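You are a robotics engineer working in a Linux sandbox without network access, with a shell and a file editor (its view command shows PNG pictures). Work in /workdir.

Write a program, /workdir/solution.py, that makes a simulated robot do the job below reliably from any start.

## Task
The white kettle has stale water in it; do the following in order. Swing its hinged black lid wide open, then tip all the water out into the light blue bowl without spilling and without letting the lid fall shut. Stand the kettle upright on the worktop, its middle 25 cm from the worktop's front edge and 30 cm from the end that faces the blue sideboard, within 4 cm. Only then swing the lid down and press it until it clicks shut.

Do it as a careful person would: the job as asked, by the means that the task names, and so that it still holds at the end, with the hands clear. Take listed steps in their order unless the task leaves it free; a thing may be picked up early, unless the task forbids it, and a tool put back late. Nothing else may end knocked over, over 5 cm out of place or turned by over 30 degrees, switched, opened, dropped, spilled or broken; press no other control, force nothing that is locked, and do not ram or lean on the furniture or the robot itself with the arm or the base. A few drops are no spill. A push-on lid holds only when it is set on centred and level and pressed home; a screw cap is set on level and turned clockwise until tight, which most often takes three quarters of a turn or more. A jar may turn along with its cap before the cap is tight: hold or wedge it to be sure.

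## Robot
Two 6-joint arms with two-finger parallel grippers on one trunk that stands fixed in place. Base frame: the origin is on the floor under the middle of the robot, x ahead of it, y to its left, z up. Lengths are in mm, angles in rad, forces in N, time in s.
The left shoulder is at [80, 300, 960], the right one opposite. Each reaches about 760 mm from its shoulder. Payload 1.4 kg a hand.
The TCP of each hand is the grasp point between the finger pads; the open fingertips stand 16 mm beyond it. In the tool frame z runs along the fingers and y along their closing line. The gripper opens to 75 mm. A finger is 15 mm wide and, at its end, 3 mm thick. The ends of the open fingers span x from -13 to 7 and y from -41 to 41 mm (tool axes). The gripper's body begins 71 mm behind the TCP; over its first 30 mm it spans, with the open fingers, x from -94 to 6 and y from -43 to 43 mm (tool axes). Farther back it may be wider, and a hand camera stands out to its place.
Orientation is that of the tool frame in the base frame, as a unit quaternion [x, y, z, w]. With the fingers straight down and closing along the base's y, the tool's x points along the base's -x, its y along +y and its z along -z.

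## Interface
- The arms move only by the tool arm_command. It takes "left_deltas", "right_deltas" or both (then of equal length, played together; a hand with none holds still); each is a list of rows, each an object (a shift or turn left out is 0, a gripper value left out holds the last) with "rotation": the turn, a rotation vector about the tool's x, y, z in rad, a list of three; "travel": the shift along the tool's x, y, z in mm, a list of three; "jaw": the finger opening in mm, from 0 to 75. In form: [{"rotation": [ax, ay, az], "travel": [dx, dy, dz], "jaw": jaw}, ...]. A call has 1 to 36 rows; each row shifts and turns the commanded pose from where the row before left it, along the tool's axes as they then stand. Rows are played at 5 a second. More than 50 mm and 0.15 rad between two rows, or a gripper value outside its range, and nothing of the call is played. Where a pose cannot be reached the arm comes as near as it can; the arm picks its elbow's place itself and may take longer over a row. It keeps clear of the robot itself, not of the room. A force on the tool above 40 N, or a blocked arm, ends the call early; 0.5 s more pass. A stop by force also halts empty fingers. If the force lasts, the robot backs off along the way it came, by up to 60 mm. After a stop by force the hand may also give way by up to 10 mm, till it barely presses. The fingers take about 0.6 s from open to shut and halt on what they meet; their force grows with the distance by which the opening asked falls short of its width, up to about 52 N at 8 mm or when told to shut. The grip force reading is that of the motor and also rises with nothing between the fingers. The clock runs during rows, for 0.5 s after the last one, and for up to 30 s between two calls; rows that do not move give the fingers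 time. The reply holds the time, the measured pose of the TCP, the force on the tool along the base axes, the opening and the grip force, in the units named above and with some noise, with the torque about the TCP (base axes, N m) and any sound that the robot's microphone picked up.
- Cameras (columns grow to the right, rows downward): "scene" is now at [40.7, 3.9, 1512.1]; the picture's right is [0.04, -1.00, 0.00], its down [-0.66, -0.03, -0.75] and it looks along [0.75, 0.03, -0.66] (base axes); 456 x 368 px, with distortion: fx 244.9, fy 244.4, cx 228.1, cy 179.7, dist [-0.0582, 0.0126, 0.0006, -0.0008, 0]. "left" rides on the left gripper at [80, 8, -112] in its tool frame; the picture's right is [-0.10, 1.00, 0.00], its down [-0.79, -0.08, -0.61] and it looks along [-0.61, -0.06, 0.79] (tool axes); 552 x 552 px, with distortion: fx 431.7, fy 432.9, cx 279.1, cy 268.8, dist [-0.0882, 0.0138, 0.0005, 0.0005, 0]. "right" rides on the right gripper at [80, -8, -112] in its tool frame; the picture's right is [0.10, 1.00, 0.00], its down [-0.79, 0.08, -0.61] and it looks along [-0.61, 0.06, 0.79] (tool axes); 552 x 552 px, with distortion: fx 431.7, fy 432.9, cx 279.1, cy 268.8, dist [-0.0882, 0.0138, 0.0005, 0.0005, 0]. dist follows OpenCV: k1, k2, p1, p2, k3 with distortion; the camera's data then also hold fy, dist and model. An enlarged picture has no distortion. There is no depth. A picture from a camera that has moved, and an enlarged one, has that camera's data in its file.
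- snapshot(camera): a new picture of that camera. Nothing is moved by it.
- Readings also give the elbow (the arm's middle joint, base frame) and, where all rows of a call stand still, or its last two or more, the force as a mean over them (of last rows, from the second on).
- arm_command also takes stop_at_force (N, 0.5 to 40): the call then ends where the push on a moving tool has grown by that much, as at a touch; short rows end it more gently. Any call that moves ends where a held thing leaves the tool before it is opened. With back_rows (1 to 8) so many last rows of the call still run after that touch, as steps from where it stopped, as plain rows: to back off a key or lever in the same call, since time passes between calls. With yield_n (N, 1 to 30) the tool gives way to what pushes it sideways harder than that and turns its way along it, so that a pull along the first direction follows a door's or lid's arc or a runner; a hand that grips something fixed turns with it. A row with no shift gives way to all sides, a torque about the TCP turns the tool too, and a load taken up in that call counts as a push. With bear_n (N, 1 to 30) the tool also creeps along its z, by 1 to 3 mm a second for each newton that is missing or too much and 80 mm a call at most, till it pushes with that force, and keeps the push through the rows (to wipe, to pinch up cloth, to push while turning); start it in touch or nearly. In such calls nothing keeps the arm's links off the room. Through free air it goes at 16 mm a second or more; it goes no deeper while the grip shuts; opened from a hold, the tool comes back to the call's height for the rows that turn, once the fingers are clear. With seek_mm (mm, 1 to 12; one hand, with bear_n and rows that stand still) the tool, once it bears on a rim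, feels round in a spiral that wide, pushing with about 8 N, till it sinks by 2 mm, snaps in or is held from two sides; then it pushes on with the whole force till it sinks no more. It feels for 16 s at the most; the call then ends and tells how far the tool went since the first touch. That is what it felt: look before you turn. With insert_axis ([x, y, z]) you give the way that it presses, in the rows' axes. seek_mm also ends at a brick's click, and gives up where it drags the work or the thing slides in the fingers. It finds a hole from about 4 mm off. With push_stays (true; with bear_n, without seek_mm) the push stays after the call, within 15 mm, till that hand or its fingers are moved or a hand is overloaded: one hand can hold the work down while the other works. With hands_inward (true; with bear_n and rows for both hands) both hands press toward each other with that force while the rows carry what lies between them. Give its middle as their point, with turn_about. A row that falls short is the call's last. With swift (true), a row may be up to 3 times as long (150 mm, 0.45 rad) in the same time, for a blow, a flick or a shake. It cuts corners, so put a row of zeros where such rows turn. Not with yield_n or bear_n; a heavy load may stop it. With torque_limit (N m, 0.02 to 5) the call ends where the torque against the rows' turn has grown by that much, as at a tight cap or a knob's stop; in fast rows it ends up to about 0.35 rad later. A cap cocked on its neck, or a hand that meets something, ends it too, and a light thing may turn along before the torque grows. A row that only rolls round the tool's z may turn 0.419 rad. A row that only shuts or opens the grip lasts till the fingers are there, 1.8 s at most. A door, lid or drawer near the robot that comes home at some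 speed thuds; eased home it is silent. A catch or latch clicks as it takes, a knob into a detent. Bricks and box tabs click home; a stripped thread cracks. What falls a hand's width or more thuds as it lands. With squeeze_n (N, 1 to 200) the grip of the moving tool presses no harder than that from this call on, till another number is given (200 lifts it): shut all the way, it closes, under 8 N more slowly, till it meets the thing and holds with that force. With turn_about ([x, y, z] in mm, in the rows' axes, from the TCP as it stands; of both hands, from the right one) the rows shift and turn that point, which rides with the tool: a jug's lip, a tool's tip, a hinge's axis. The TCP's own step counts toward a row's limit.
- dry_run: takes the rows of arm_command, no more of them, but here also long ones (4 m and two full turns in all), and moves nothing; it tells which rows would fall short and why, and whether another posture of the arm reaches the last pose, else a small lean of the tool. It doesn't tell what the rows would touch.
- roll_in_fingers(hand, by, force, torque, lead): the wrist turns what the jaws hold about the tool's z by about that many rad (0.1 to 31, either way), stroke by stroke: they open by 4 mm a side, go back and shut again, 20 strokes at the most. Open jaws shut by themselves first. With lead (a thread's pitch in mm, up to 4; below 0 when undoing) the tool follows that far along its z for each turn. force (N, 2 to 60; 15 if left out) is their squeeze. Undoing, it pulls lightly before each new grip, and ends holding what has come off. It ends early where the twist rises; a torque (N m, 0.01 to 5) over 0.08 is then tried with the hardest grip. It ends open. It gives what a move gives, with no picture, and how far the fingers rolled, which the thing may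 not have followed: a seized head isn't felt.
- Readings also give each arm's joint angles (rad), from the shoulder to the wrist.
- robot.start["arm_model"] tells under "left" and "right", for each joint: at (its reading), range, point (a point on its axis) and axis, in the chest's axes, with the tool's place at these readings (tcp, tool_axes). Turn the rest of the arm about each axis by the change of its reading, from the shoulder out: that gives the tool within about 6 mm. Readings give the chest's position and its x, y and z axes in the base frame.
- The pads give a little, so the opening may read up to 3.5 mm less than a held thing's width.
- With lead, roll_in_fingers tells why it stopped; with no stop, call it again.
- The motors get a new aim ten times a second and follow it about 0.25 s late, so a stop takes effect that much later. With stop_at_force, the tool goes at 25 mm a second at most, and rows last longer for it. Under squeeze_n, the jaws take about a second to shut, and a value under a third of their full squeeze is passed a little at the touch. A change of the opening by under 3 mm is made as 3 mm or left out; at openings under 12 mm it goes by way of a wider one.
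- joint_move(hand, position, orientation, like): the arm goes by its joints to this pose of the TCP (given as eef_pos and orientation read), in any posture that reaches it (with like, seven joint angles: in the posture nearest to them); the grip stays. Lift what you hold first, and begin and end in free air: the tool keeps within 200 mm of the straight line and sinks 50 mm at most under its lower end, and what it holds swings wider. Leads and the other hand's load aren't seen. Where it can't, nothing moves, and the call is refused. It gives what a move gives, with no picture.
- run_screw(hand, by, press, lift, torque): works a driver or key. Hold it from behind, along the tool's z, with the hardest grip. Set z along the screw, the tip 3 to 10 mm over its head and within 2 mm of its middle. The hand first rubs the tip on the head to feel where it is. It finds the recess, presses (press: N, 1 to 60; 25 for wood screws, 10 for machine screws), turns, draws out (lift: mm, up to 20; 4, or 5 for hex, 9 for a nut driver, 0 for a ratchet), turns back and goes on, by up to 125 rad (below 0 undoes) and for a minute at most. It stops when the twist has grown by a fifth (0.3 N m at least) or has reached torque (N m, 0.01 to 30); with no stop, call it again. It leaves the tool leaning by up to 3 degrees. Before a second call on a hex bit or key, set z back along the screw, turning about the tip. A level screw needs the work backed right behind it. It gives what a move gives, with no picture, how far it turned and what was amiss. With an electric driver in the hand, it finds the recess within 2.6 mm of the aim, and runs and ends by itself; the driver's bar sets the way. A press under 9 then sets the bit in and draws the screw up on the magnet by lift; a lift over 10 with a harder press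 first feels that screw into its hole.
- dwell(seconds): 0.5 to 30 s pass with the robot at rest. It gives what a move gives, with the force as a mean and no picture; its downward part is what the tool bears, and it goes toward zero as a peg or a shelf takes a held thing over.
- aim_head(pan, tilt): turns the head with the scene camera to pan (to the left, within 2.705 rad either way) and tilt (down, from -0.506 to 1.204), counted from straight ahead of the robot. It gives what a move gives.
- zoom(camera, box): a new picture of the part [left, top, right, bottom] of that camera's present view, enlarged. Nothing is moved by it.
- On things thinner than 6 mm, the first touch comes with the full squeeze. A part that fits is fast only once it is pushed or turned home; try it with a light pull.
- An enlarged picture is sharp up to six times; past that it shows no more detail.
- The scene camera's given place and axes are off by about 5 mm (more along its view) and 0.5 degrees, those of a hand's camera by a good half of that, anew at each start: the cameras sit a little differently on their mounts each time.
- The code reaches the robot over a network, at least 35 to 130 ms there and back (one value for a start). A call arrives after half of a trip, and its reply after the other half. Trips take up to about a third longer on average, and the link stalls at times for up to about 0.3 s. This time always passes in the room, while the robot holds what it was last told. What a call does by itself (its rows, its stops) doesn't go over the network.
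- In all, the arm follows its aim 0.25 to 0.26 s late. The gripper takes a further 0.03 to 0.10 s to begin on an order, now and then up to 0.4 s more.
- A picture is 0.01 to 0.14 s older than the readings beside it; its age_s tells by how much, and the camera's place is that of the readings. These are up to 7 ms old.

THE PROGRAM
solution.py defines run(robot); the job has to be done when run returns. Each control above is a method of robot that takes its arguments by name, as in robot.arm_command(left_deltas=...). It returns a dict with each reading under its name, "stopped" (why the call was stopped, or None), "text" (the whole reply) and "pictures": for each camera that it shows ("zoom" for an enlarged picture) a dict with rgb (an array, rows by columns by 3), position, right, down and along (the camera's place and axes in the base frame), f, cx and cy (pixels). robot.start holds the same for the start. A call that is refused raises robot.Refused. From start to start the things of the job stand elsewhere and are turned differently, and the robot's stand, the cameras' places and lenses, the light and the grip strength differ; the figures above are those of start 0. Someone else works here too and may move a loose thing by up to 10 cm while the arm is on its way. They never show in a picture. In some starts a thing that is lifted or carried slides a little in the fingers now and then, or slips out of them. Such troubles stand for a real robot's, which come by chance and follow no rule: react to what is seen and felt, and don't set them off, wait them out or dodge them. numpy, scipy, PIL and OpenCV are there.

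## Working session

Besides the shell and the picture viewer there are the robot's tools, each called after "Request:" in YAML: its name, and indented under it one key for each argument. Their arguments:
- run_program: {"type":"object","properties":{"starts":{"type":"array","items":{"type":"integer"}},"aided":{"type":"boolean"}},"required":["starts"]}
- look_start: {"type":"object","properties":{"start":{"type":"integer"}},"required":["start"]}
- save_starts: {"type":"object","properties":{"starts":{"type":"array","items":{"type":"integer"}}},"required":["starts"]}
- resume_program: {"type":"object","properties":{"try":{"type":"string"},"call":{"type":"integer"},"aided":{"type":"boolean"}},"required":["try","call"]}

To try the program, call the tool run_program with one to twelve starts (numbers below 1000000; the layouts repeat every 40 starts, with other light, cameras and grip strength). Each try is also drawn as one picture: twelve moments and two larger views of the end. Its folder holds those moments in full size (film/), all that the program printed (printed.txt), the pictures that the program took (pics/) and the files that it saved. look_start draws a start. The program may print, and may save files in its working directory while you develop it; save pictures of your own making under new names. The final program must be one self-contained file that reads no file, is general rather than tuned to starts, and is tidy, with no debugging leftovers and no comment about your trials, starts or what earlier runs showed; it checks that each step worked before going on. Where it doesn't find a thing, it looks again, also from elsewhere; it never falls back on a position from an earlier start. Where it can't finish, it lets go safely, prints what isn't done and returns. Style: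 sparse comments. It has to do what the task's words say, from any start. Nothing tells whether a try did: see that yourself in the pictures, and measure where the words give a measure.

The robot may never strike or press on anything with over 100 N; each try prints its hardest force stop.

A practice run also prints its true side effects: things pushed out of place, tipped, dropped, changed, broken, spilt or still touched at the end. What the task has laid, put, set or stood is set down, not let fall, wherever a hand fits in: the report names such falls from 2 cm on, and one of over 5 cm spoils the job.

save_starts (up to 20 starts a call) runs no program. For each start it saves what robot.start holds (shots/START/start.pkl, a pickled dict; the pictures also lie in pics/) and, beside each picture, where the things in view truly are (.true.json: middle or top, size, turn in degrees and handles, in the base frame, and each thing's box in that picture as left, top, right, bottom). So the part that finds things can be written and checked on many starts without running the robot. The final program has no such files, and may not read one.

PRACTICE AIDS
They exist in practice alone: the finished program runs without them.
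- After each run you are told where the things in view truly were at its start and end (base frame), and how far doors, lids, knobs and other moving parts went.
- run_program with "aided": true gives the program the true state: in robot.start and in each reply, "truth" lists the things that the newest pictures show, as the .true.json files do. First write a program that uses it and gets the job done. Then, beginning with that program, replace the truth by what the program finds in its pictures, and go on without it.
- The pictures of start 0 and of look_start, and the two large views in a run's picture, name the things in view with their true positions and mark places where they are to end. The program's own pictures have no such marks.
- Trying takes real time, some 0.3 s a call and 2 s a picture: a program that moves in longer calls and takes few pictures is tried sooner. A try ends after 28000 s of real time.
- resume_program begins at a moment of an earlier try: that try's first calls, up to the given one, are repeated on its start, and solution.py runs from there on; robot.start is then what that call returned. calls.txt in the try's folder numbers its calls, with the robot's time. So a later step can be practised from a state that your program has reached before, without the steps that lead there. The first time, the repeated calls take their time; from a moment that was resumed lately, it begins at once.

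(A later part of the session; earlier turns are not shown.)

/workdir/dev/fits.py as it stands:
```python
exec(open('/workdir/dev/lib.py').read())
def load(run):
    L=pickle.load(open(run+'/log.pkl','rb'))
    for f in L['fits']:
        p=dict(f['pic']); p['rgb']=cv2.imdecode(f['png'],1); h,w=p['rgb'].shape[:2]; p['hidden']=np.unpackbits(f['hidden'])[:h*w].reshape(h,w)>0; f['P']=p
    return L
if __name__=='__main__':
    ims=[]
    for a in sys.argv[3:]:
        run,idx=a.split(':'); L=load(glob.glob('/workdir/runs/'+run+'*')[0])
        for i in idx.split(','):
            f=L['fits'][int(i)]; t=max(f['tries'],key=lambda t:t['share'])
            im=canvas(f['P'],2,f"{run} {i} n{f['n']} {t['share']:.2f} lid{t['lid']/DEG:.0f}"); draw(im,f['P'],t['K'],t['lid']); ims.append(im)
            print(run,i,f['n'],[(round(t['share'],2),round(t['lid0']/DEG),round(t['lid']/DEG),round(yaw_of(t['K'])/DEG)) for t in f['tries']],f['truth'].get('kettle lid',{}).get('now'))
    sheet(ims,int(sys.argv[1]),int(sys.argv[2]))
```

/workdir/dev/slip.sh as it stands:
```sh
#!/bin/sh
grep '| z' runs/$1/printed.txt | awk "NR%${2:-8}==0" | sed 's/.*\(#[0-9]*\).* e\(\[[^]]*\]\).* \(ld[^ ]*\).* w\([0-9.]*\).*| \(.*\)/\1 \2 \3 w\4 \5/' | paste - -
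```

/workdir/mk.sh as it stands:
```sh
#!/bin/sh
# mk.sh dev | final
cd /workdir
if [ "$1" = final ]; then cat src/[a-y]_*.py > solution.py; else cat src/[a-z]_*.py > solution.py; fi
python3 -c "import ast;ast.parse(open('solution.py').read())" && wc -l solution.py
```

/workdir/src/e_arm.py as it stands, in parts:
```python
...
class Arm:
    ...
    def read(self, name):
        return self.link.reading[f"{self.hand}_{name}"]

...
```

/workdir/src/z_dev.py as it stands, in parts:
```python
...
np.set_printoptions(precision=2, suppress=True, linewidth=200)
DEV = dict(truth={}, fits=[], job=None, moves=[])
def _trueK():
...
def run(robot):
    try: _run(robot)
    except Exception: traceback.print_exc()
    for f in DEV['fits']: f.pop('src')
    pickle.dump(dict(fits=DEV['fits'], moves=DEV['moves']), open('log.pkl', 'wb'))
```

View /workdir/view/a.png

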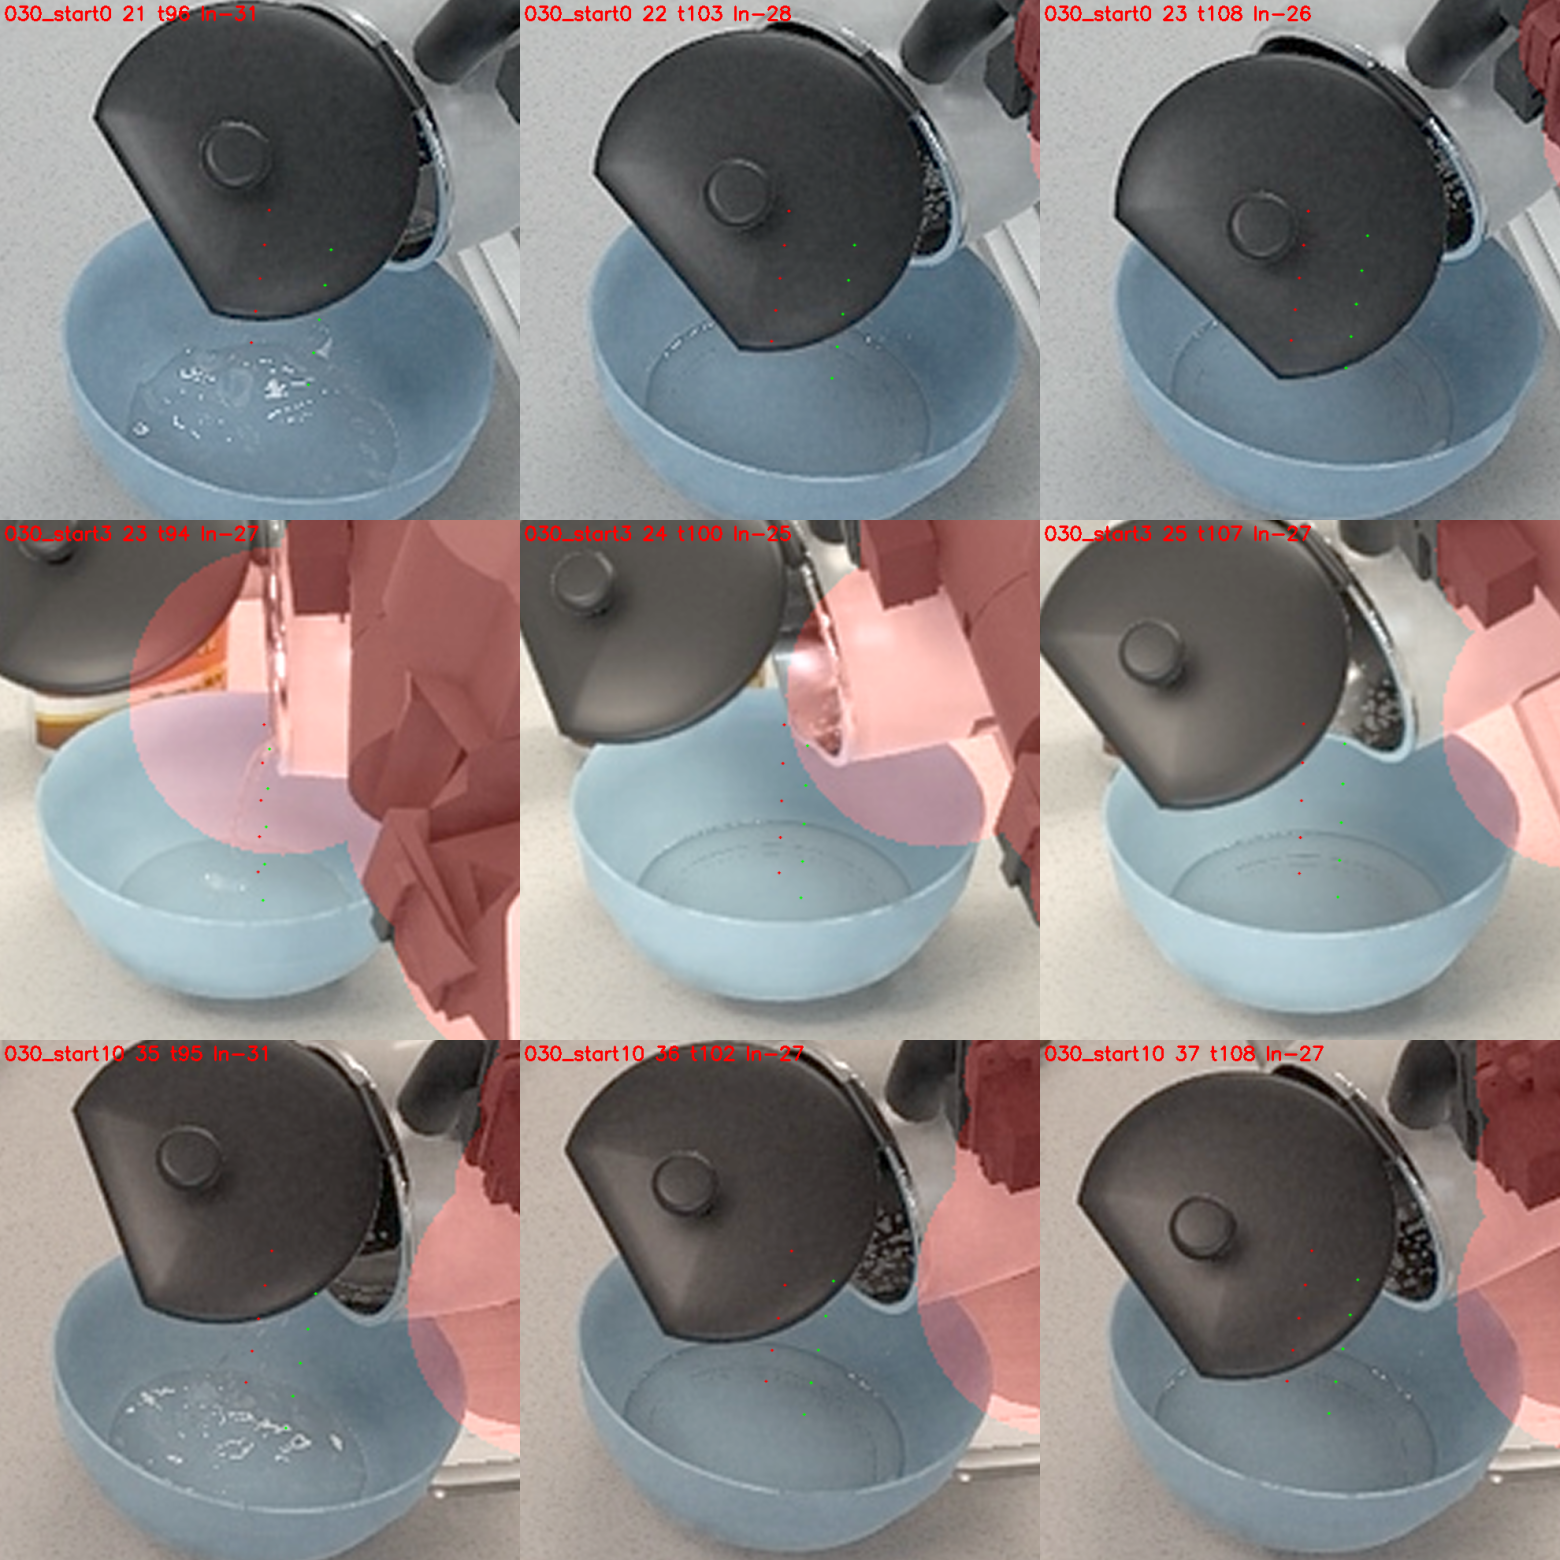

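```bash
cd /workdir; python3 - <<'E'
p='src/z_dev.py'; s=open(p).read()
s=s.replace("DEV = dict(truth={}","""import builtins, io
_LINES = []
def print(*a):
    b = io.StringIO(); builtins.print(*a, file=b); t = b.getvalue(); _LINES.append(t)
    if t.startswith(('Setback', 'Done', 'Not done', 'Mishap', 'Trace')): builtins.print(f"#{DEV.get('n')}", t[:300], end='')
DEV = dict(truth={}""",1)
s=s.replace("except Exception: traceback.print_exc()","except Exception: print(traceback.format_exc()); traceback.print_exc()\n    open('dev.txt', 'w').write(''.join(_LINES))")
open(p,'w').write(s)
E
sed -i 's/printed.txt/dev.txt/' dev/slip.sh dev/mkexp.py
cat > dev/sum.sh <<'E'
#!/bin/sh
# sum.sh RUN : steps of all starts of a run
for d in /workdir/runs/$1_*; do echo "== $(basename $d)"; grep -E 'Setback|Done|Not done|Trace|^LOOK|^[A-Z_]+ ' $d/dev.txt | grep -v -E '^TAKE_UP|^Done' | sed 's/shares \[\([0-9.]*\)[^]]*\]/sh \1/; s/ t0)/)/g; s/,0 y/ y/g; s/goal \[[^]]*\] //' | cut -c1-130; grep '| z' $d/dev.txt | sed 's/.*| //' | python3 -c "
import sys,re
R=[dict(re.findall(r'([a-z]+)(-?[0-9.]+)',l)) for l in sys.stdin]
P=[r for r in R if float(r['t'])>20]
if P: print('  pour: max tilt',max(float(r['t']) for r in P),'min lid',min(float(r['lid']) for r in P),'beta',P[0]['b'],'->',P[-1]['b'],'pitch',P[0]['p'],'->',P[-1]['p'],'lean at 75..95',[r['ln'] for r in P if 75<=float(r['t'])<=95][::6])
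"; done
E
chmod +x dev/sum.sh; ./mk.sh dev
```

```text
1308 solution.py
```

Request:
run_program:
  starts: [25,20,35,16,26,7]
  aided: true

```text
start 25: the program ran to its end; ended at 419 s after 398 calls; force stops 0; side effects: none; picture: runs/031_start25/film.png
truly, at the start (base frame, mm): kettle lid middle [700.0, 165.0, 1109.0], turned to -0.0 degrees (shut 0.0, open 82.0); kettle middle [672.0, 165.0, 1008.0], turned -178.0 degrees; bowl middle [722.0, -153.0, 951.0], turned -134.0 degrees; kettle switch middle [645.0, 261.0, 932.0], turned to -0.0 degrees (shut 0.0, open 14.0); sink counter cupboard door middle [527.0, 178.0, 515.0], turned to 0.0 degrees (shut 0.0, open 94.0)
truly, at the end (base frame, mm): kettle lid middle [742.0, 202.0, 1109.0], turned to -0.0 degrees (shut 0.0, open 82.0); kettle middle [727.0, 178.0, 1008.0], turned -120.0 degrees; bowl middle [722.0, -153.0, 951.0], turned -134.0 degrees
truly, parts that move: kettle lid turns from 0 (shut) to 82 (open) degrees: -0 at the start, -0 to 82 on the way, -0 at the end; kettle switch turns from 0 (shut) to 14 (open) degrees: -0 at the start, -0 to -0 on the way, 0 at the end; sink counter cupboard door turns from 0 (shut) to 94 (open) degrees: 0 at the start, 0 to 0 on the way, 0 at the end; spray bottle trigger turns from 0 (shut) to 20 (open) degrees: -0 at the start, -0 to -0 on the way, -0 at the end; tap spout turns from 0 (shut) to 60 (open) degrees: 0 at the start, 0 to 0 on the way, 0 at the end
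#398 Done: the kettle is empty, stands on its place, and its lid has clicked shut.

start 20: the program ran to its end; ended at 220 s after 96 calls; force stops 0; side effects: none; picture: runs/031_start20/film.png
truly, at the start (base frame, mm): kettle lid middle [661.0, 121.0, 1109.0], turned to -0.0 degrees (shut 0.0, open 82.0); kettle middle [675.0, 146.0, 1008.0], turned 62.0 degrees; bowl middle [740.0, -222.0, 951.0], turned 49.0 degrees; sink counter cupboard door middle [527.0, 128.0, 515.0], turned to 0.0 degrees (shut 0.0, open 94.0)
truly, at the end (base frame, mm): kettle lid middle [662.0, 147.0, 1109.0], turned to -0.0 degrees (shut 0.0, open 82.0); kettle middle [689.0, 137.0, 1008.0], turned -20.0 degrees; bowl middle [740.0, -222.0, 951.0], turned 49.0 degrees; left sink counter worktop top [788.0, 73.0, 910.0], turned -90.0 degrees
truly, parts that move: kettle lid turns from 0 (shut) to 82 (open) degrees: -0 at the start, -0 to 4.6 on the way, -0 at the end; sink counter cupboard door turns from 0 (shut) to 94 (open) degrees: 0 at the start, 0 to 0 on the way, 0 at the end; spray bottle trigger turns from 0 (shut) to 20 (open) degrees: -0 at the start, -0 to -0 on the way, -0 at the end; kettle switch turns from 0 (shut) to 14 (open) degrees: 0 at the start, 0 to 0 on the way, 0 at the end
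#30 Setback: the kettle is no longer where it was seen.
#39 Setback: the kettle is no longer where it was seen.
#48 Setback: the kettle is no longer where it was seen.
#57 Setback: the kettle is no longer where it was seen.
#66 Setback: the kettle is no longer where it was seen.
#75 Setback: the kettle is no longer where it was seen.
#84 Setback: the kettle is no longer where it was seen.
#93 Setback: the kettle is no longer where it was seen.
#96 Not done: emptying the kettle, standing it on its place and shutting the lid.

start 35: the program ran to its end; ended at 460 s after 419 calls; force stops 0; side effects: none; picture: runs/031_start35/film.png
truly, at the start (base frame, mm): kettle lid middle [621.0, 41.0, 1109.0], turned to -0.0 degrees (shut 0.0, open 82.0); kettle middle [644.0, 57.0, 1008.0], turned 36.0 degrees; bowl middle [766.0, -221.0, 951.0], turned -4.0 degrees
truly, at the end (base frame, mm): kettle lid middle [718.0, 119.0, 1109.0], turned to -0.0 degrees (shut 0.0, open 82.0); kettle middle [704.0, 95.0, 1008.0], turned -119.0 degrees; bowl middle [766.0, -221.0, 951.0], turned -4.0 degrees
truly, parts that move: kettle lid turns from 0 (shut) to 82 (open) degrees: -0 at the start, -0 to 82 on the way, -0 at the end; spray bottle trigger turns from 0 (shut) to 20 (open) degrees: -0 at the start, -0 to -0 on the way, -0 at the end; kettle switch turns from 0 (shut) to 14 (open) degrees: 0 at the start, 0 to 0 on the way, 0 at the end; tap spout turns from 0 (shut) to 60 (open) degrees: 0 at the start, 0 to 0 on the way, 0 at the end
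#419 Done: the kettle is empty, stands on its place, and its lid has clicked shut.

start 16: the program ran to its end; ended at 491 s after 428 calls; force stops 0; side effects: none; picture: runs/031_start16/film.png
truly, at the start (base frame, mm): kettle lid middle [565.0, 162.0, 1109.0], turned to -0.0 degrees (shut 0.0, open 82.0); kettle middle [548.0, 184.0, 1008.0], turned 130.0 degrees; bowl middle [643.0, -137.0, 951.0], turned 19.0 degrees; left sink counter worktop top [738.0, 73.0, 910.0], turned -90.0 degrees; kettle switch middle [606.0, 265.0, 932.0], turned to -0.0 degrees (shut 0.0, open 14.0); sink counter cupboard door middle [477.0, 128.0, 515.0], turned to 0.0 degrees (shut 0.0, open 94.0)
truly, at the end (base frame, mm): kettle lid middle [689.0, 159.0, 1109.0], turned to -0.0 degrees (shut 0.0, open 82.0); kettle middle [679.0, 133.0, 1008.0], turned -110.0 degrees; bowl middle [643.0, -137.0, 951.0], turned 19.0 degrees; left sink counter worktop top [738.0, 73.0, 910.0], turned -90.0 degrees
truly, parts that move: kettle lid turns from 0 (shut) to 82 (open) degrees: -0 at the start, -0 to 82 on the way, -0 at the end; kettle switch turns from 0 (shut) to 14 (open) degrees: -0 at the start, -0 to -0 on the way, 0 at the end; sink counter cupboard door turns from 0 (shut) to 94 (open) degrees: 0 at the start, 0 to 0 on the way, 0 at the end; spray bottle trigger turns from 0 (shut) to 20 (open) degrees: -0 at the start, -0 to -0 on the way, -0 at the end; tap spout turns from 0 (shut) to 60 (open) degrees: 0 at the start, 0 to 0 on the way, 0 at the end
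#428 Done: the kettle is empty, stands on its place, and its lid has clicked shut.

start 26: the program ran to its end; ended at 519 s after 441 calls; force stops 0; side effects: none; picture: runs/031_start26/film.png
truly, at the start (base frame, mm): kettle lid middle [561.0, 151.0, 1109.0], turned to -0.0 degrees (shut 0.0, open 82.0); kettle middle [544.0, 174.0, 1008.0], turned 126.0 degrees; bowl middle [594.0, -155.0, 951.0], turned 124.0 degrees; left sink counter worktop top [738.0, 73.0, 910.0], turned -90.0 degrees; kettle switch middle [608.0, 251.0, 932.0], turned to -0.0 degrees (shut 0.0, open 14.0); sink counter cupboard door middle [477.0, 128.0, 515.0], turned to 0.0 degrees (shut 0.0, open 94.0)
truly, at the end (base frame, mm): kettle lid middle [680.0, 167.0, 1109.0], turned to -0.0 degrees (shut 0.0, open 82.0); kettle middle [671.0, 141.0, 1008.0], turned -108.0 degrees; bowl middle [594.0, -155.0, 951.0], turned 124.0 degrees; left sink counter worktop top [738.0, 73.0, 910.0], turned -90.0 degrees
truly, parts that move: kettle lid turns from 0 (shut) to 82 (open) degrees: -0 at the start, -0 to 82 on the way, -0 at the end; kettle switch turns from 0 (shut) to 14 (open) degrees: -0 at the start, -0 to -0 on the way, 0 at the end; sink counter cupboard door turns from 0 (shut) to 94 (open) degrees: 0 at the start, 0 to 0 on the way, 0 at the end; spray bottle trigger turns from 0 (shut) to 20 (open) degrees: -0 at the start, -0 to -0 on the way, -0 at the end; tap spout turns from 0 (shut) to 60 (open) degrees: 0 at the start, 0 to 0 on the way, 0 at the end
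#65 Setback: stopped in row 8 (left hand): the held thing left the tool; the commanded pose is now the measured one.
#441 Done: the kettle is empty, stands on its place, and its lid has clicked shut.

start 7: the program ran to its end; ended at 419 s after 404 calls; force stops 0; side effects: none; picture: runs/031_start7/film.png
truly, at the start (base frame, mm): kettle lid middle [585.0, 231.0, 1109.0], turned to -0.0 degrees (shut 0.0, open 82.0); kettle middle [592.0, 204.0, 1008.0], turned -73.0 degrees; bowl middle [639.0, -210.0, 951.0], turned 87.0 degrees; left sink counter worktop top [738.0, 73.0, 910.0], turned -90.0 degrees; kettle switch middle [507.0, 153.0, 932.0], turned to -0.0 degrees (shut 0.0, open 14.0); sink counter cupboard door middle [477.0, 128.0, 515.0], turned to 0.0 degrees (shut 0.0, open 94.0)
truly, at the end (base frame, mm): kettle lid middle [687.0, 163.0, 1109.0], turned to -0.0 degrees (shut 0.0, open 82.0); kettle middle [676.0, 137.0, 1008.0], turned -112.0 degrees; bowl middle [639.0, -210.0, 951.0], turned 87.0 degrees; left sink counter worktop top [738.0, 73.0, 910.0], turned -90.0 degrees
truly, parts that move: kettle lid turns from 0 (shut) to 82 (open) degrees: -0 at the start, -0 to 82 on the way, -0 at the end; kettle switch turns from 0 (shut) to 14 (open) degrees: -0 at the start, -0 to -0 on the way, 0 at the end; sink counter cupboard door turns from 0 (shut) to 94 (open) degrees: 0 at the start, 0 to 0 on the way, 0 at the end; spray bottle trigger turns from 0 (shut) to 20 (open) degrees: -0 at the start, -0 to -0 on the way, -0 at the end; tap spout turns from 0 (shut) to 60 (open) degrees: 0 at the start, 0 to 0 on the way, 0 at the end; tap lever turns from 0 (shut) to 40 (open) degrees: -0 at the start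, -0 to -0 on the way, -0 at the end
#404 Done: the kettle is empty, stands on its place, and its lid has clicked shut.
```

```bash
cd /workdir; dev/sum.sh 031; sed -n 1,60p runs/031_start20/dev.txt | cut -c1-200
```

```text
== 031_start16
LOOK K(560,160 y131) lid 0 sh 0.79 off 133 ready -7.83 | true (566,163 y130) lid -0.0
TWIST left(553,160 y158)
LOOK K(558,172 y157) lid 0 sh 0.76 off 143 ready -7.09 | true (563,174 y157) lid -0.0
TWIST right(545,172 y-167)
LOOK K(547,172 y-170) lid 0 sh 0.73 off 152 ready -6.05 | true (552,171 y-170) lid -0.0
TWIST left(547,172 y-120)
LOOK K(548,171 y-121) lid 0 sh 0.74 off 138 ready 1.00 | true (554,168 y-121) lid -0.0
OPEN_LID 
LOOK K(552,167 y-122) lid 82 sh 0.68 off 134 ready 0.97 | true (558,166 y-120) lid 82.0
POUR 
STAND_DOWN (511,149 y-110) 
LOOK K(510,145 y-112) lid 82 sh 0.73 off 174 ready 1.88 | true (517,142 y-111) lid 81.8
CARRY 
STAND_DOWN (676,162 y-110) 
LOOK K(679,161 y-110) lid 82 sh 0.73 off 14 ready -0.27 | true (687,159 y-109) lid 81.9
SHUT_LID 
LOOK K(681,162 y-111) lid 0 sh 0.77 off 16 ready -0.46 | true (689,159 y-110) lid -0.0
  pour: max tilt 108.0 min lid 80.9 beta 21 -> 12 pitch 15 -> 7 lean at 75..95 ['-26', '-27', '-29', '-29', '-30', '-30']
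== 031_start20
LOOK K(661,117 y62) lid 0 sh 0.78 off 75 ready -7.47 | true (662,121 y62) lid -0.0
TWIST left(661,117 y-23)
LOOK K(660,146 y-20) lid 0 sh 0.7 off 69 ready -1.34 | true (663,147 y-20) lid -0.0
TWIST left(600,146 y-120)
Setback: the kettle is no longer where it was seen.
LOOK K(660,146 y-20) lid 0 sh 0.7 off 69 ready -1.34 | true (663,147 y-20) lid -0.0
TWIST left(600,146 y-120)
Setback: the kettle is no longer where it was seen.
LOOK K(660,146 y-20) lid 0 sh 0.7 off 69 ready -1.34 | true (663,147 y-20) lid -0.0
TWIST left(600,146 y-120)
Setback: the kettle is no longer where it was seen.
LOOK K(660,146 y-20) lid 0 sh 0.7 off 69 ready -1.34 | true (663,147 y-20) lid -0.0
TWIST left(600,146 y-120)
Setback: the kettle is no longer where it was seen.
LOOK K(660,146 y-20) lid 0 sh 0.7 off 69 ready -1.34 | true (663,147 y-20) lid -0.0
TWIST left(600,146 y-120)
Setback: the kettle is no longer where it was seen.
LOOK K(660,146 y-20) lid 0 sh 0.7 off 69 ready -1.34 | true (663,147 y-20) lid -0.0
TWIST left(600,146 y-120)
Setback: the kettle is no longer where it was seen.
LOOK K(660,146 y-20) lid 0 sh 0.7 off 69 ready -1.34 | true (663,147 y-20) lid -0.0
TWIST left(600,146 y-120)
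Setback: the kettle is no longer where it was seen.
LOOK K(660,146 y-20) lid 0 sh 0.7 off 69 ready -1.34 | true (663,147 y-20) lid -0.0
TWIST left(600,146 y-120)
Setback: the kettle is no longer where it was seen.
Not done: emptying the kettle, standing it on its place and shutting the lid.
== 031_start25
LOOK K(690,158 y-178) lid 0 sh 0.62 off 64 ready -5.79 | true (700,166 y-178) lid -0.0
TWIST left(660,128 y-110)
LOOK K(661,135 y-112) lid 0 sh 0.74 off 104 ready 0.87 | true (672,138 y-111) lid -0.0
OPEN_LID 
LOOK K(665,134 y-114) lid 82 sh 0.74 off 103 ready 0.80 | true (676,138 y-113) lid 81.8
POUR 
STAND_DOWN (579,167 y-120) 
LOOK K(572,165 y-121) lid 82 sh 0.72 off 169 ready 1.57 | true (580,169 y-120) lid 81.8
CARRY 
STAND_DOWN (726,199 y-120) 
LOOK K(731,198 y-122) lid 82 sh 0.71 off 15 ready -1.14 | true (743,203 y-121) lid 81.7
SHUT_LID 
LOOK K(728,197 y-121) lid 0 sh 0.66 off 15 ready -1.14 | true (741,202 y-120) lid -0.0
  pour: max tilt 108.0 min lid 80.9 beta 21 -> 15 pitch 14 -> 12 lean at 75..95 ['-31', '-31', '-30', '-31', '-30', '-29']
== 031_start26
LOOK K(576,149 y126) lid 0 sh 0.82 off 134 ready -7.81 | true (561,152 y126) lid -0.0
TWIST left(567,149 y159)
LOOK K(577,156 y159) lid 0 sh 0.85 off 141 ready -6.96 | true (562,157 y159) lid -0.0
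TWIST right(566,156 y-171)
LOOK K(573,150 y-175) lid 0 sh 0.85 off 147 ready -6.08 | true (557,149 y-175) lid -0.0
TWIST left(543,150 y-120)
LOOK K(550,140 y-121) lid 0 sh 0.81 off 161 ready 1.00 | true (536,137 y-121) lid -0.0
OPEN_LID 
Setback: stopped in row 8 (left hand): the held thing left the tool; the commanded pose is now the measured one.
LOOK K(553,140 y-121) lid 0 sh 0.83 off 158 ready 1.00 | true (539,138 y-121) lid -0.0
OPEN_LID 
LOOK K(569,138 y-125) lid 82 sh 0.78 off 144 ready 1.32 | true (553,136 y-125) lid 81.9
POUR 
STAND_DOWN (532,93 y-110) 
LOOK K(537,91 y-111) lid 82 sh 0.84 off 187 ready 1.17 | true (522,88 y-110) lid 82.0
CARRY 
STAND_DOWN (697,166 y-110) 
LOOK K(701,170 y-109) lid 82 sh 0.81 off 19 ready -1.14 | true (685,167 y-109) lid 81.9
SHUT_LID 
LOOK K(694,171 y-108) lid 0 sh 0.84 off 18 ready -1.14 | true (680,167 y-108) lid -0.0
  pour: max tilt 108.0 min lid 80.9 beta 19 -> 9 pitch 13 -> 6 lean at 75..95 ['-25', '-27', '-28', '-29', '-31', '-29']
== 031_start35
LOOK K(614,37 y36) lid 0 sh 0.76 off 126 ready -7.08 | true (622,41 y36) lid -0.0
TWIST left(614,37 y-50)
LOOK K(623,50 y-44) lid 0 sh 0.8 off 112 ready -1.14 | true (631,50 y-45) lid -0.0
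TWIST left(593,50 y-130)
LOOK K(605,60 y-125) lid 0 sh 0.82 off 149 ready 1.00 | true (608,59 y-125) lid -0.0
OPEN_LID 
LOOK K(613,56 y-127) lid 82 sh 0.79 off 144 ready 1.02 | true (615,55 y-128) lid 81.9
POUR 
STAND_DOWN (563,60 y-110) 
LOOK K(564,60 y-109) lid 82 sh 0.8 off 182 ready 1.73 | true (568,59 y-110) lid 81.8
CARRY 
STAND_DOWN (718,118 y-120) 
LOOK K(720,118 y-120) lid 82 sh 0.82 off 18 ready -1.14 | true (724,116 y-121) lid 81.8
SHUT_LID 
LOOK K(714,121 y-118) lid 0 sh 0.82 off 23 ready -1.14 | true (718,119 y-119) lid -0.0
  pour: max tilt 108.0 min lid 80.8 beta 21 -> 4 pitch 14 -> 5 lean at 75..95 ['-25', '-27', '-23', '-27', '-30', '-30', '-30']
== 031_start7
LOOK K(580,237 y-73) lid 0 sh 0.81 off 125 ready -0.27 | true (584,231 y-73) lid -0.0
TWIST left(550,207 y-120)
LOOK K(561,200 y-117) lid 0 sh 0.81 off 129 ready 0.87 | true (563,194 y-118) lid -0.0
OPEN_LID 
LOOK K(563,197 y-119) lid 82 sh 0.75 off 127 ready 0.87 | true (564,191 y-119) lid 81.9
POUR 
STAND_DOWN (516,157 y-110) 
LOOK K(517,156 y-111) lid 82 sh 0.78 off 171 ready 1.68 | true (518,151 y-110) lid 81.8
CARRY 
STAND_DOWN (681,170 y-110) 
LOOK K(682,169 y-111) lid 82 sh 0.8 off 15 ready -1.14 | true (683,163 y-111) lid 81.9
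SHUT_LID 
LOOK K(684,169 y-112) lid 0 sh 0.81 off 14 ready -1.14 | true (687,163 y-112) lid -0.0
  pour: max tilt 108.0 min lid 80.9 beta 21 -> 14 pitch 15 -> 8 lean at 75..95 ['-27', '-27', '-29', '-29', '-30', '-30']
   #1 t2 l 7r p[ 251  331 1047] e[ 1  1 -3][0 1 0] ld0.00 lag3 F[ 0 -3 -3] w75.0 g0
   #2 t5 l 14r p[ 273  552 1130] e[ 1 -1  0][ 0  0 -1] ld0.00 lag1 F[-1  1 -1] w75.0 g0
   #3 t6 l 0r p[ 273  553 1130] e[1 0 0][0 0 0] ld0.00 lag1 F[1 0 1] w75.0 g0
   #4 t8 r 8r p[ 250 -330 1047] e[ 0  0 -3][0 1 0] ld0.00 lag3 F[-1  1 -5] w75.0 g0
   #5 t12 r 14r p[ 273 -552 1130] e[1 1 0][0 1 0] ld0.00 lag1 F[ 1 -1  2] w75.0 g0
   #6 t12 r 0r p[ 273 -552 1130] e[1 1 0][0 1 0] ld0.00 lag2 F[ 1 -1  2] w75.0 g0
  find_worktop [476. 446.] score 0.73 0.5
  find_bowl [ 743. -222.] score 0.49 [740.0, -222.0, 951.0]
LOOK K(661,117,0 y62 t0) lid 0 shares [0.78, 0.58, 0.56] goal [729. 148.] off 75 ready -7.47 | true (662,121,0 y62 t0) lid -0.0
TWIST left(661,117,0 y-23 t0)
   #10 t23 l 25r p[ 495   41 1205] e[0 1 3][0 0 0] ld0.00 lag3 F[ 1 -1  2] w75.0 g0
   #11 t25 l 4r p[ 520   51 1138] e[-3  0  7][-1 -1  0] ld0.00 lag8 F[ 2 -3  3] w75.0 g0
  sight shares [0.71, 0.7, 0.68] moved [-6 13 17][-3 -1  0]
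   #13 t28 l 4r p[ 570   86 1154] e[-3  0  3][0 0 0] ld0.00 lag4 F[-6  3 -4] w75.0 g0
  sight shares [0.67, 0.66, 0.66] moved [-2 -3  1][0 0 0]
   #15 t30 l 4r p[ 606   99 1159] e[-3 -1  4][0 0 0] ld0.00 lag5 F[-4  2 -2] w46.9 g0
   #16 t32 l 7r p[ 650  116 1144] e[-1  1  0][0 0 0] ld0.00 lag5 F[-11   5  -5] w46.9 g0
   #17 t33 l 1r p[ 650  113 1144] e[ 0 -3  1][ 0  0 -1] ld0.00 lag7 F[-4  2  0] w21.4 g59
   #18 t37 l 17r p[ 649  128 1149] e[6 7 6][ 1 -2  2] ld0.00 lag12 F[ 8 -2  4] w21.4 g59
   #19 t41 l 17r p[ 646  139 1147] e[6 9 4][ 1 -2  2] ld0.00 lag12 F[-10   0  -3] w21.4 g59
   #20 t42 l 4r p[ 647  140 1148] e[1 1 1][0 0 0] ld0.00 lag2 F[9 0 3] w21.4 g59
   #21 t43 l 1r p[ 647  140 1147] e[0 1 0][0 0 0] ld0.00 lag1 F[2 0 1] w47.4 g0 heard: click
   #22 t46 l 9r p[ 580  265 1148] e[ 4 -1 -5][0 0 0] ld0.00 lag6 F[6 1 1] w47.4 g0
   #23 t51 l 23r p[ 275  553 1133] e[3 1 3][ 1  0 -1] ld0.00 lag4 F[2 1 3] w47.4 g0
   #24 t52 l 0r p[ 275  553 1133] e[3 1 3][ 1  0 -1] ld0.00 lag4 F[2 2 3] w47.4 g0
  find_bowl [ 743. -222.] score 0.50 [740.0, -222.0, 951.0]
LOOK K(660,146,0 y-20 t0) lid 0 shares [0.7, 0.54, 0.51] goal [729. 148.] off 69 ready -1.34 | true (663,147,0 y-20 t0) lid -0.0
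TWIST left(600,146,0 y-120 t0)
   #27 t61 l 25r p[ 537   63 1134] e[0 2 3][-1  0  0] ld0.00 lag4 F[-3  3  0] w75.0 g0
  sight shares [0.79, 0.74, 0.73] moved [-4  5 21][-5 -3  0]
   #29 t64 l 4r p[ 577  106 1158] e[-3  0  2][1 0 0] ld0.00 lag3 F[-7  4 -5] w75.0 g0
Setback: the kettle is no longer where it was seen.
   #31 t66 l 4r p[ 538   64 1149] e[  5  -3 -10][0 1 0] ld0.00 lag12 F[ 7 -8  4] w75.0 g0
   #32 t71 l 25r p[ 272  553 1130] e[0 0 0][0 0 0] ld0.00 lag0 F[ 1 -1  1] w75.0 g0
   #33 t72 l 0r p[ 272  553 1130] e[0 0 0][0 0 0] ld0.00 lag0 F[1 0 2] w75.0 g0
  find_bowl [ 743. -222.] score 0.48 [740.0, -222.0, 951.0]
LOOK K(660,146,0 y-20 t0) lid 0 shares [0.7, 0.54, 0.53] goal [729. 148.] off 69 ready -1.34 | true (663,147,0 y-20 t0) lid -0.0
TWIST left(600,146,0 y-120 t0)
   #36 t81 l 25r p[ 537   63 1134] e[0 3 7][-1 -1  0] ld0.00 lag8 F[-1  0  2] w75.0 g0
  sight shares [0.79, 0.77, 0.74] moved [-3  5 22][-5 -3  0]
   #38 t84 l 4r p[ 578  104 1159] e[-2  0  5][0 0 0] ld0.00 lag6 F[-7  5 -3] w75.0 g0
Setback: the kettle is no longer where it was seen.
   #40 t86 l 4r p[ 536   66 1150] e[ 2  0 -7][1 1 0] ld0.00 lag7 F[ 5 -8  4] w75.0 g0
   #41 t92 l 25r p[ 272  552 1131] e[0 0 1][0 0 0] ld0.00 lag1 F[2 1 2] w75.0 g0
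   #42 t92 l 0r p[ 272  552 1131] e[0 0 1][0 0 0] ld0.00 lag1 F[2 1 2] w75.0 g0
  find_bowl [ 743. -222.] score 0.49 [740.0, -222.0, 951.0]
LOOK K(660,146,0 y-20 t0) lid 0 shares [0.7, 0.53, 0.52] goal [729. 148.] off 69 ready -1.34 | true (663,147,0 y-20 t0) lid -0.0
TWIST left(600,146,0 y-120 t0)
   #45 t102 l 25r p[ 539   63 1135] e[1 2 0][0 0 0] ld0.00 lag2 F[ 1 -3  2] w75.0 g0
  sight shares [0.76, 0.74, 0.71] moved [-4  5 22][-5 -3  0]
   #47 t105 l 4r p[ 577  106 1163] e[-2  0  4][0 0 0] ld0.00 lag5 F[-6  5 -4] w75.0 g0
Setback: the kettle is no longer where it was seen.
   #49 t107 l 4r p[ 538   65 1151] e[  5  -2 -11][0 1 0] ld0.00 lag12 F[ 4 -4  1] w75.0 g0
   #50 t113 l 25r p[ 273  553 1131] e[1 0 1][0 0 0] ld0.00 lag1 F[1 3 4] w75.0 g0
   #51 t113 l 0r p[ 272  552 1130] e[0 0 0][0 0 0] ld0.00 lag0 F[1 1 2] w75.0 g0
  find_bowl [ 743. -222.] score 0.49 [740.0, -222.0, 951.0]
LOOK K(660,146,0 y-20 t0) lid 0 shares [0.7, 0.51, 0.5] goal [729. 148.] off 69 ready -1.34 | true (663,147,0 y-20 t0) lid -0.0
TWIST left(600,146,0 y-120 t0)
   #54 t123 l 25r p[ 538   62 1130] e[0 1 6][-1 -1  0] ld0.00 lag6 F[-2  2  1] w75.0 g0
  sight shares [0.79, 0.79, 0.76] moved [-4  5 22][-5 -3  0]
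```

```bash
cd /workdir; python3 dev/fits.py 3 560 031_start20:2,3,4,5,7,8
```

```text
031_start20 2 14 [(np.float64(0.67), 0, 0, 62), (np.float64(0.66), 0, 0, 62), (np.float64(0.66), 0, 0, 62)] -0.0
031_start20 3 26 [(np.float64(0.7), 0, 0, -20), (np.float64(0.39), 0, 0, 124), (np.float64(0.54), 0, 0, -5), (np.float64(0.39), 0, 0, 107), (np.float64(0.51), 0, 0, 29), (np.float64(0.46), 82, 82, -20)] -0.0
031_start20 4 28 [(np.float64(0.74), 0, 0, -20), (np.float64(0.73), 0, 0, -20), (np.float64(0.79), 0, 0, -20)] -0.0
031_start20 5 30 [(np.float64(0.05), 0, 0, -20), (np.float64(0.06), 0, 0, -20), (np.float64(0.06), 0, 0, -20)] -0.0
031_start20 7 37 [(np.float64(0.77), 0, 0, -20), (np.float64(0.74), 0, 0, -20), (np.float64(0.79), 0, 0, -20)] -0.0
031_start20 8 39 [(np.float64(0.06), 0, 0, -20), (np.float64(0.05), 0, 0, -20), (np.float64(0.06), 0, 0, -20)] -0.0
```

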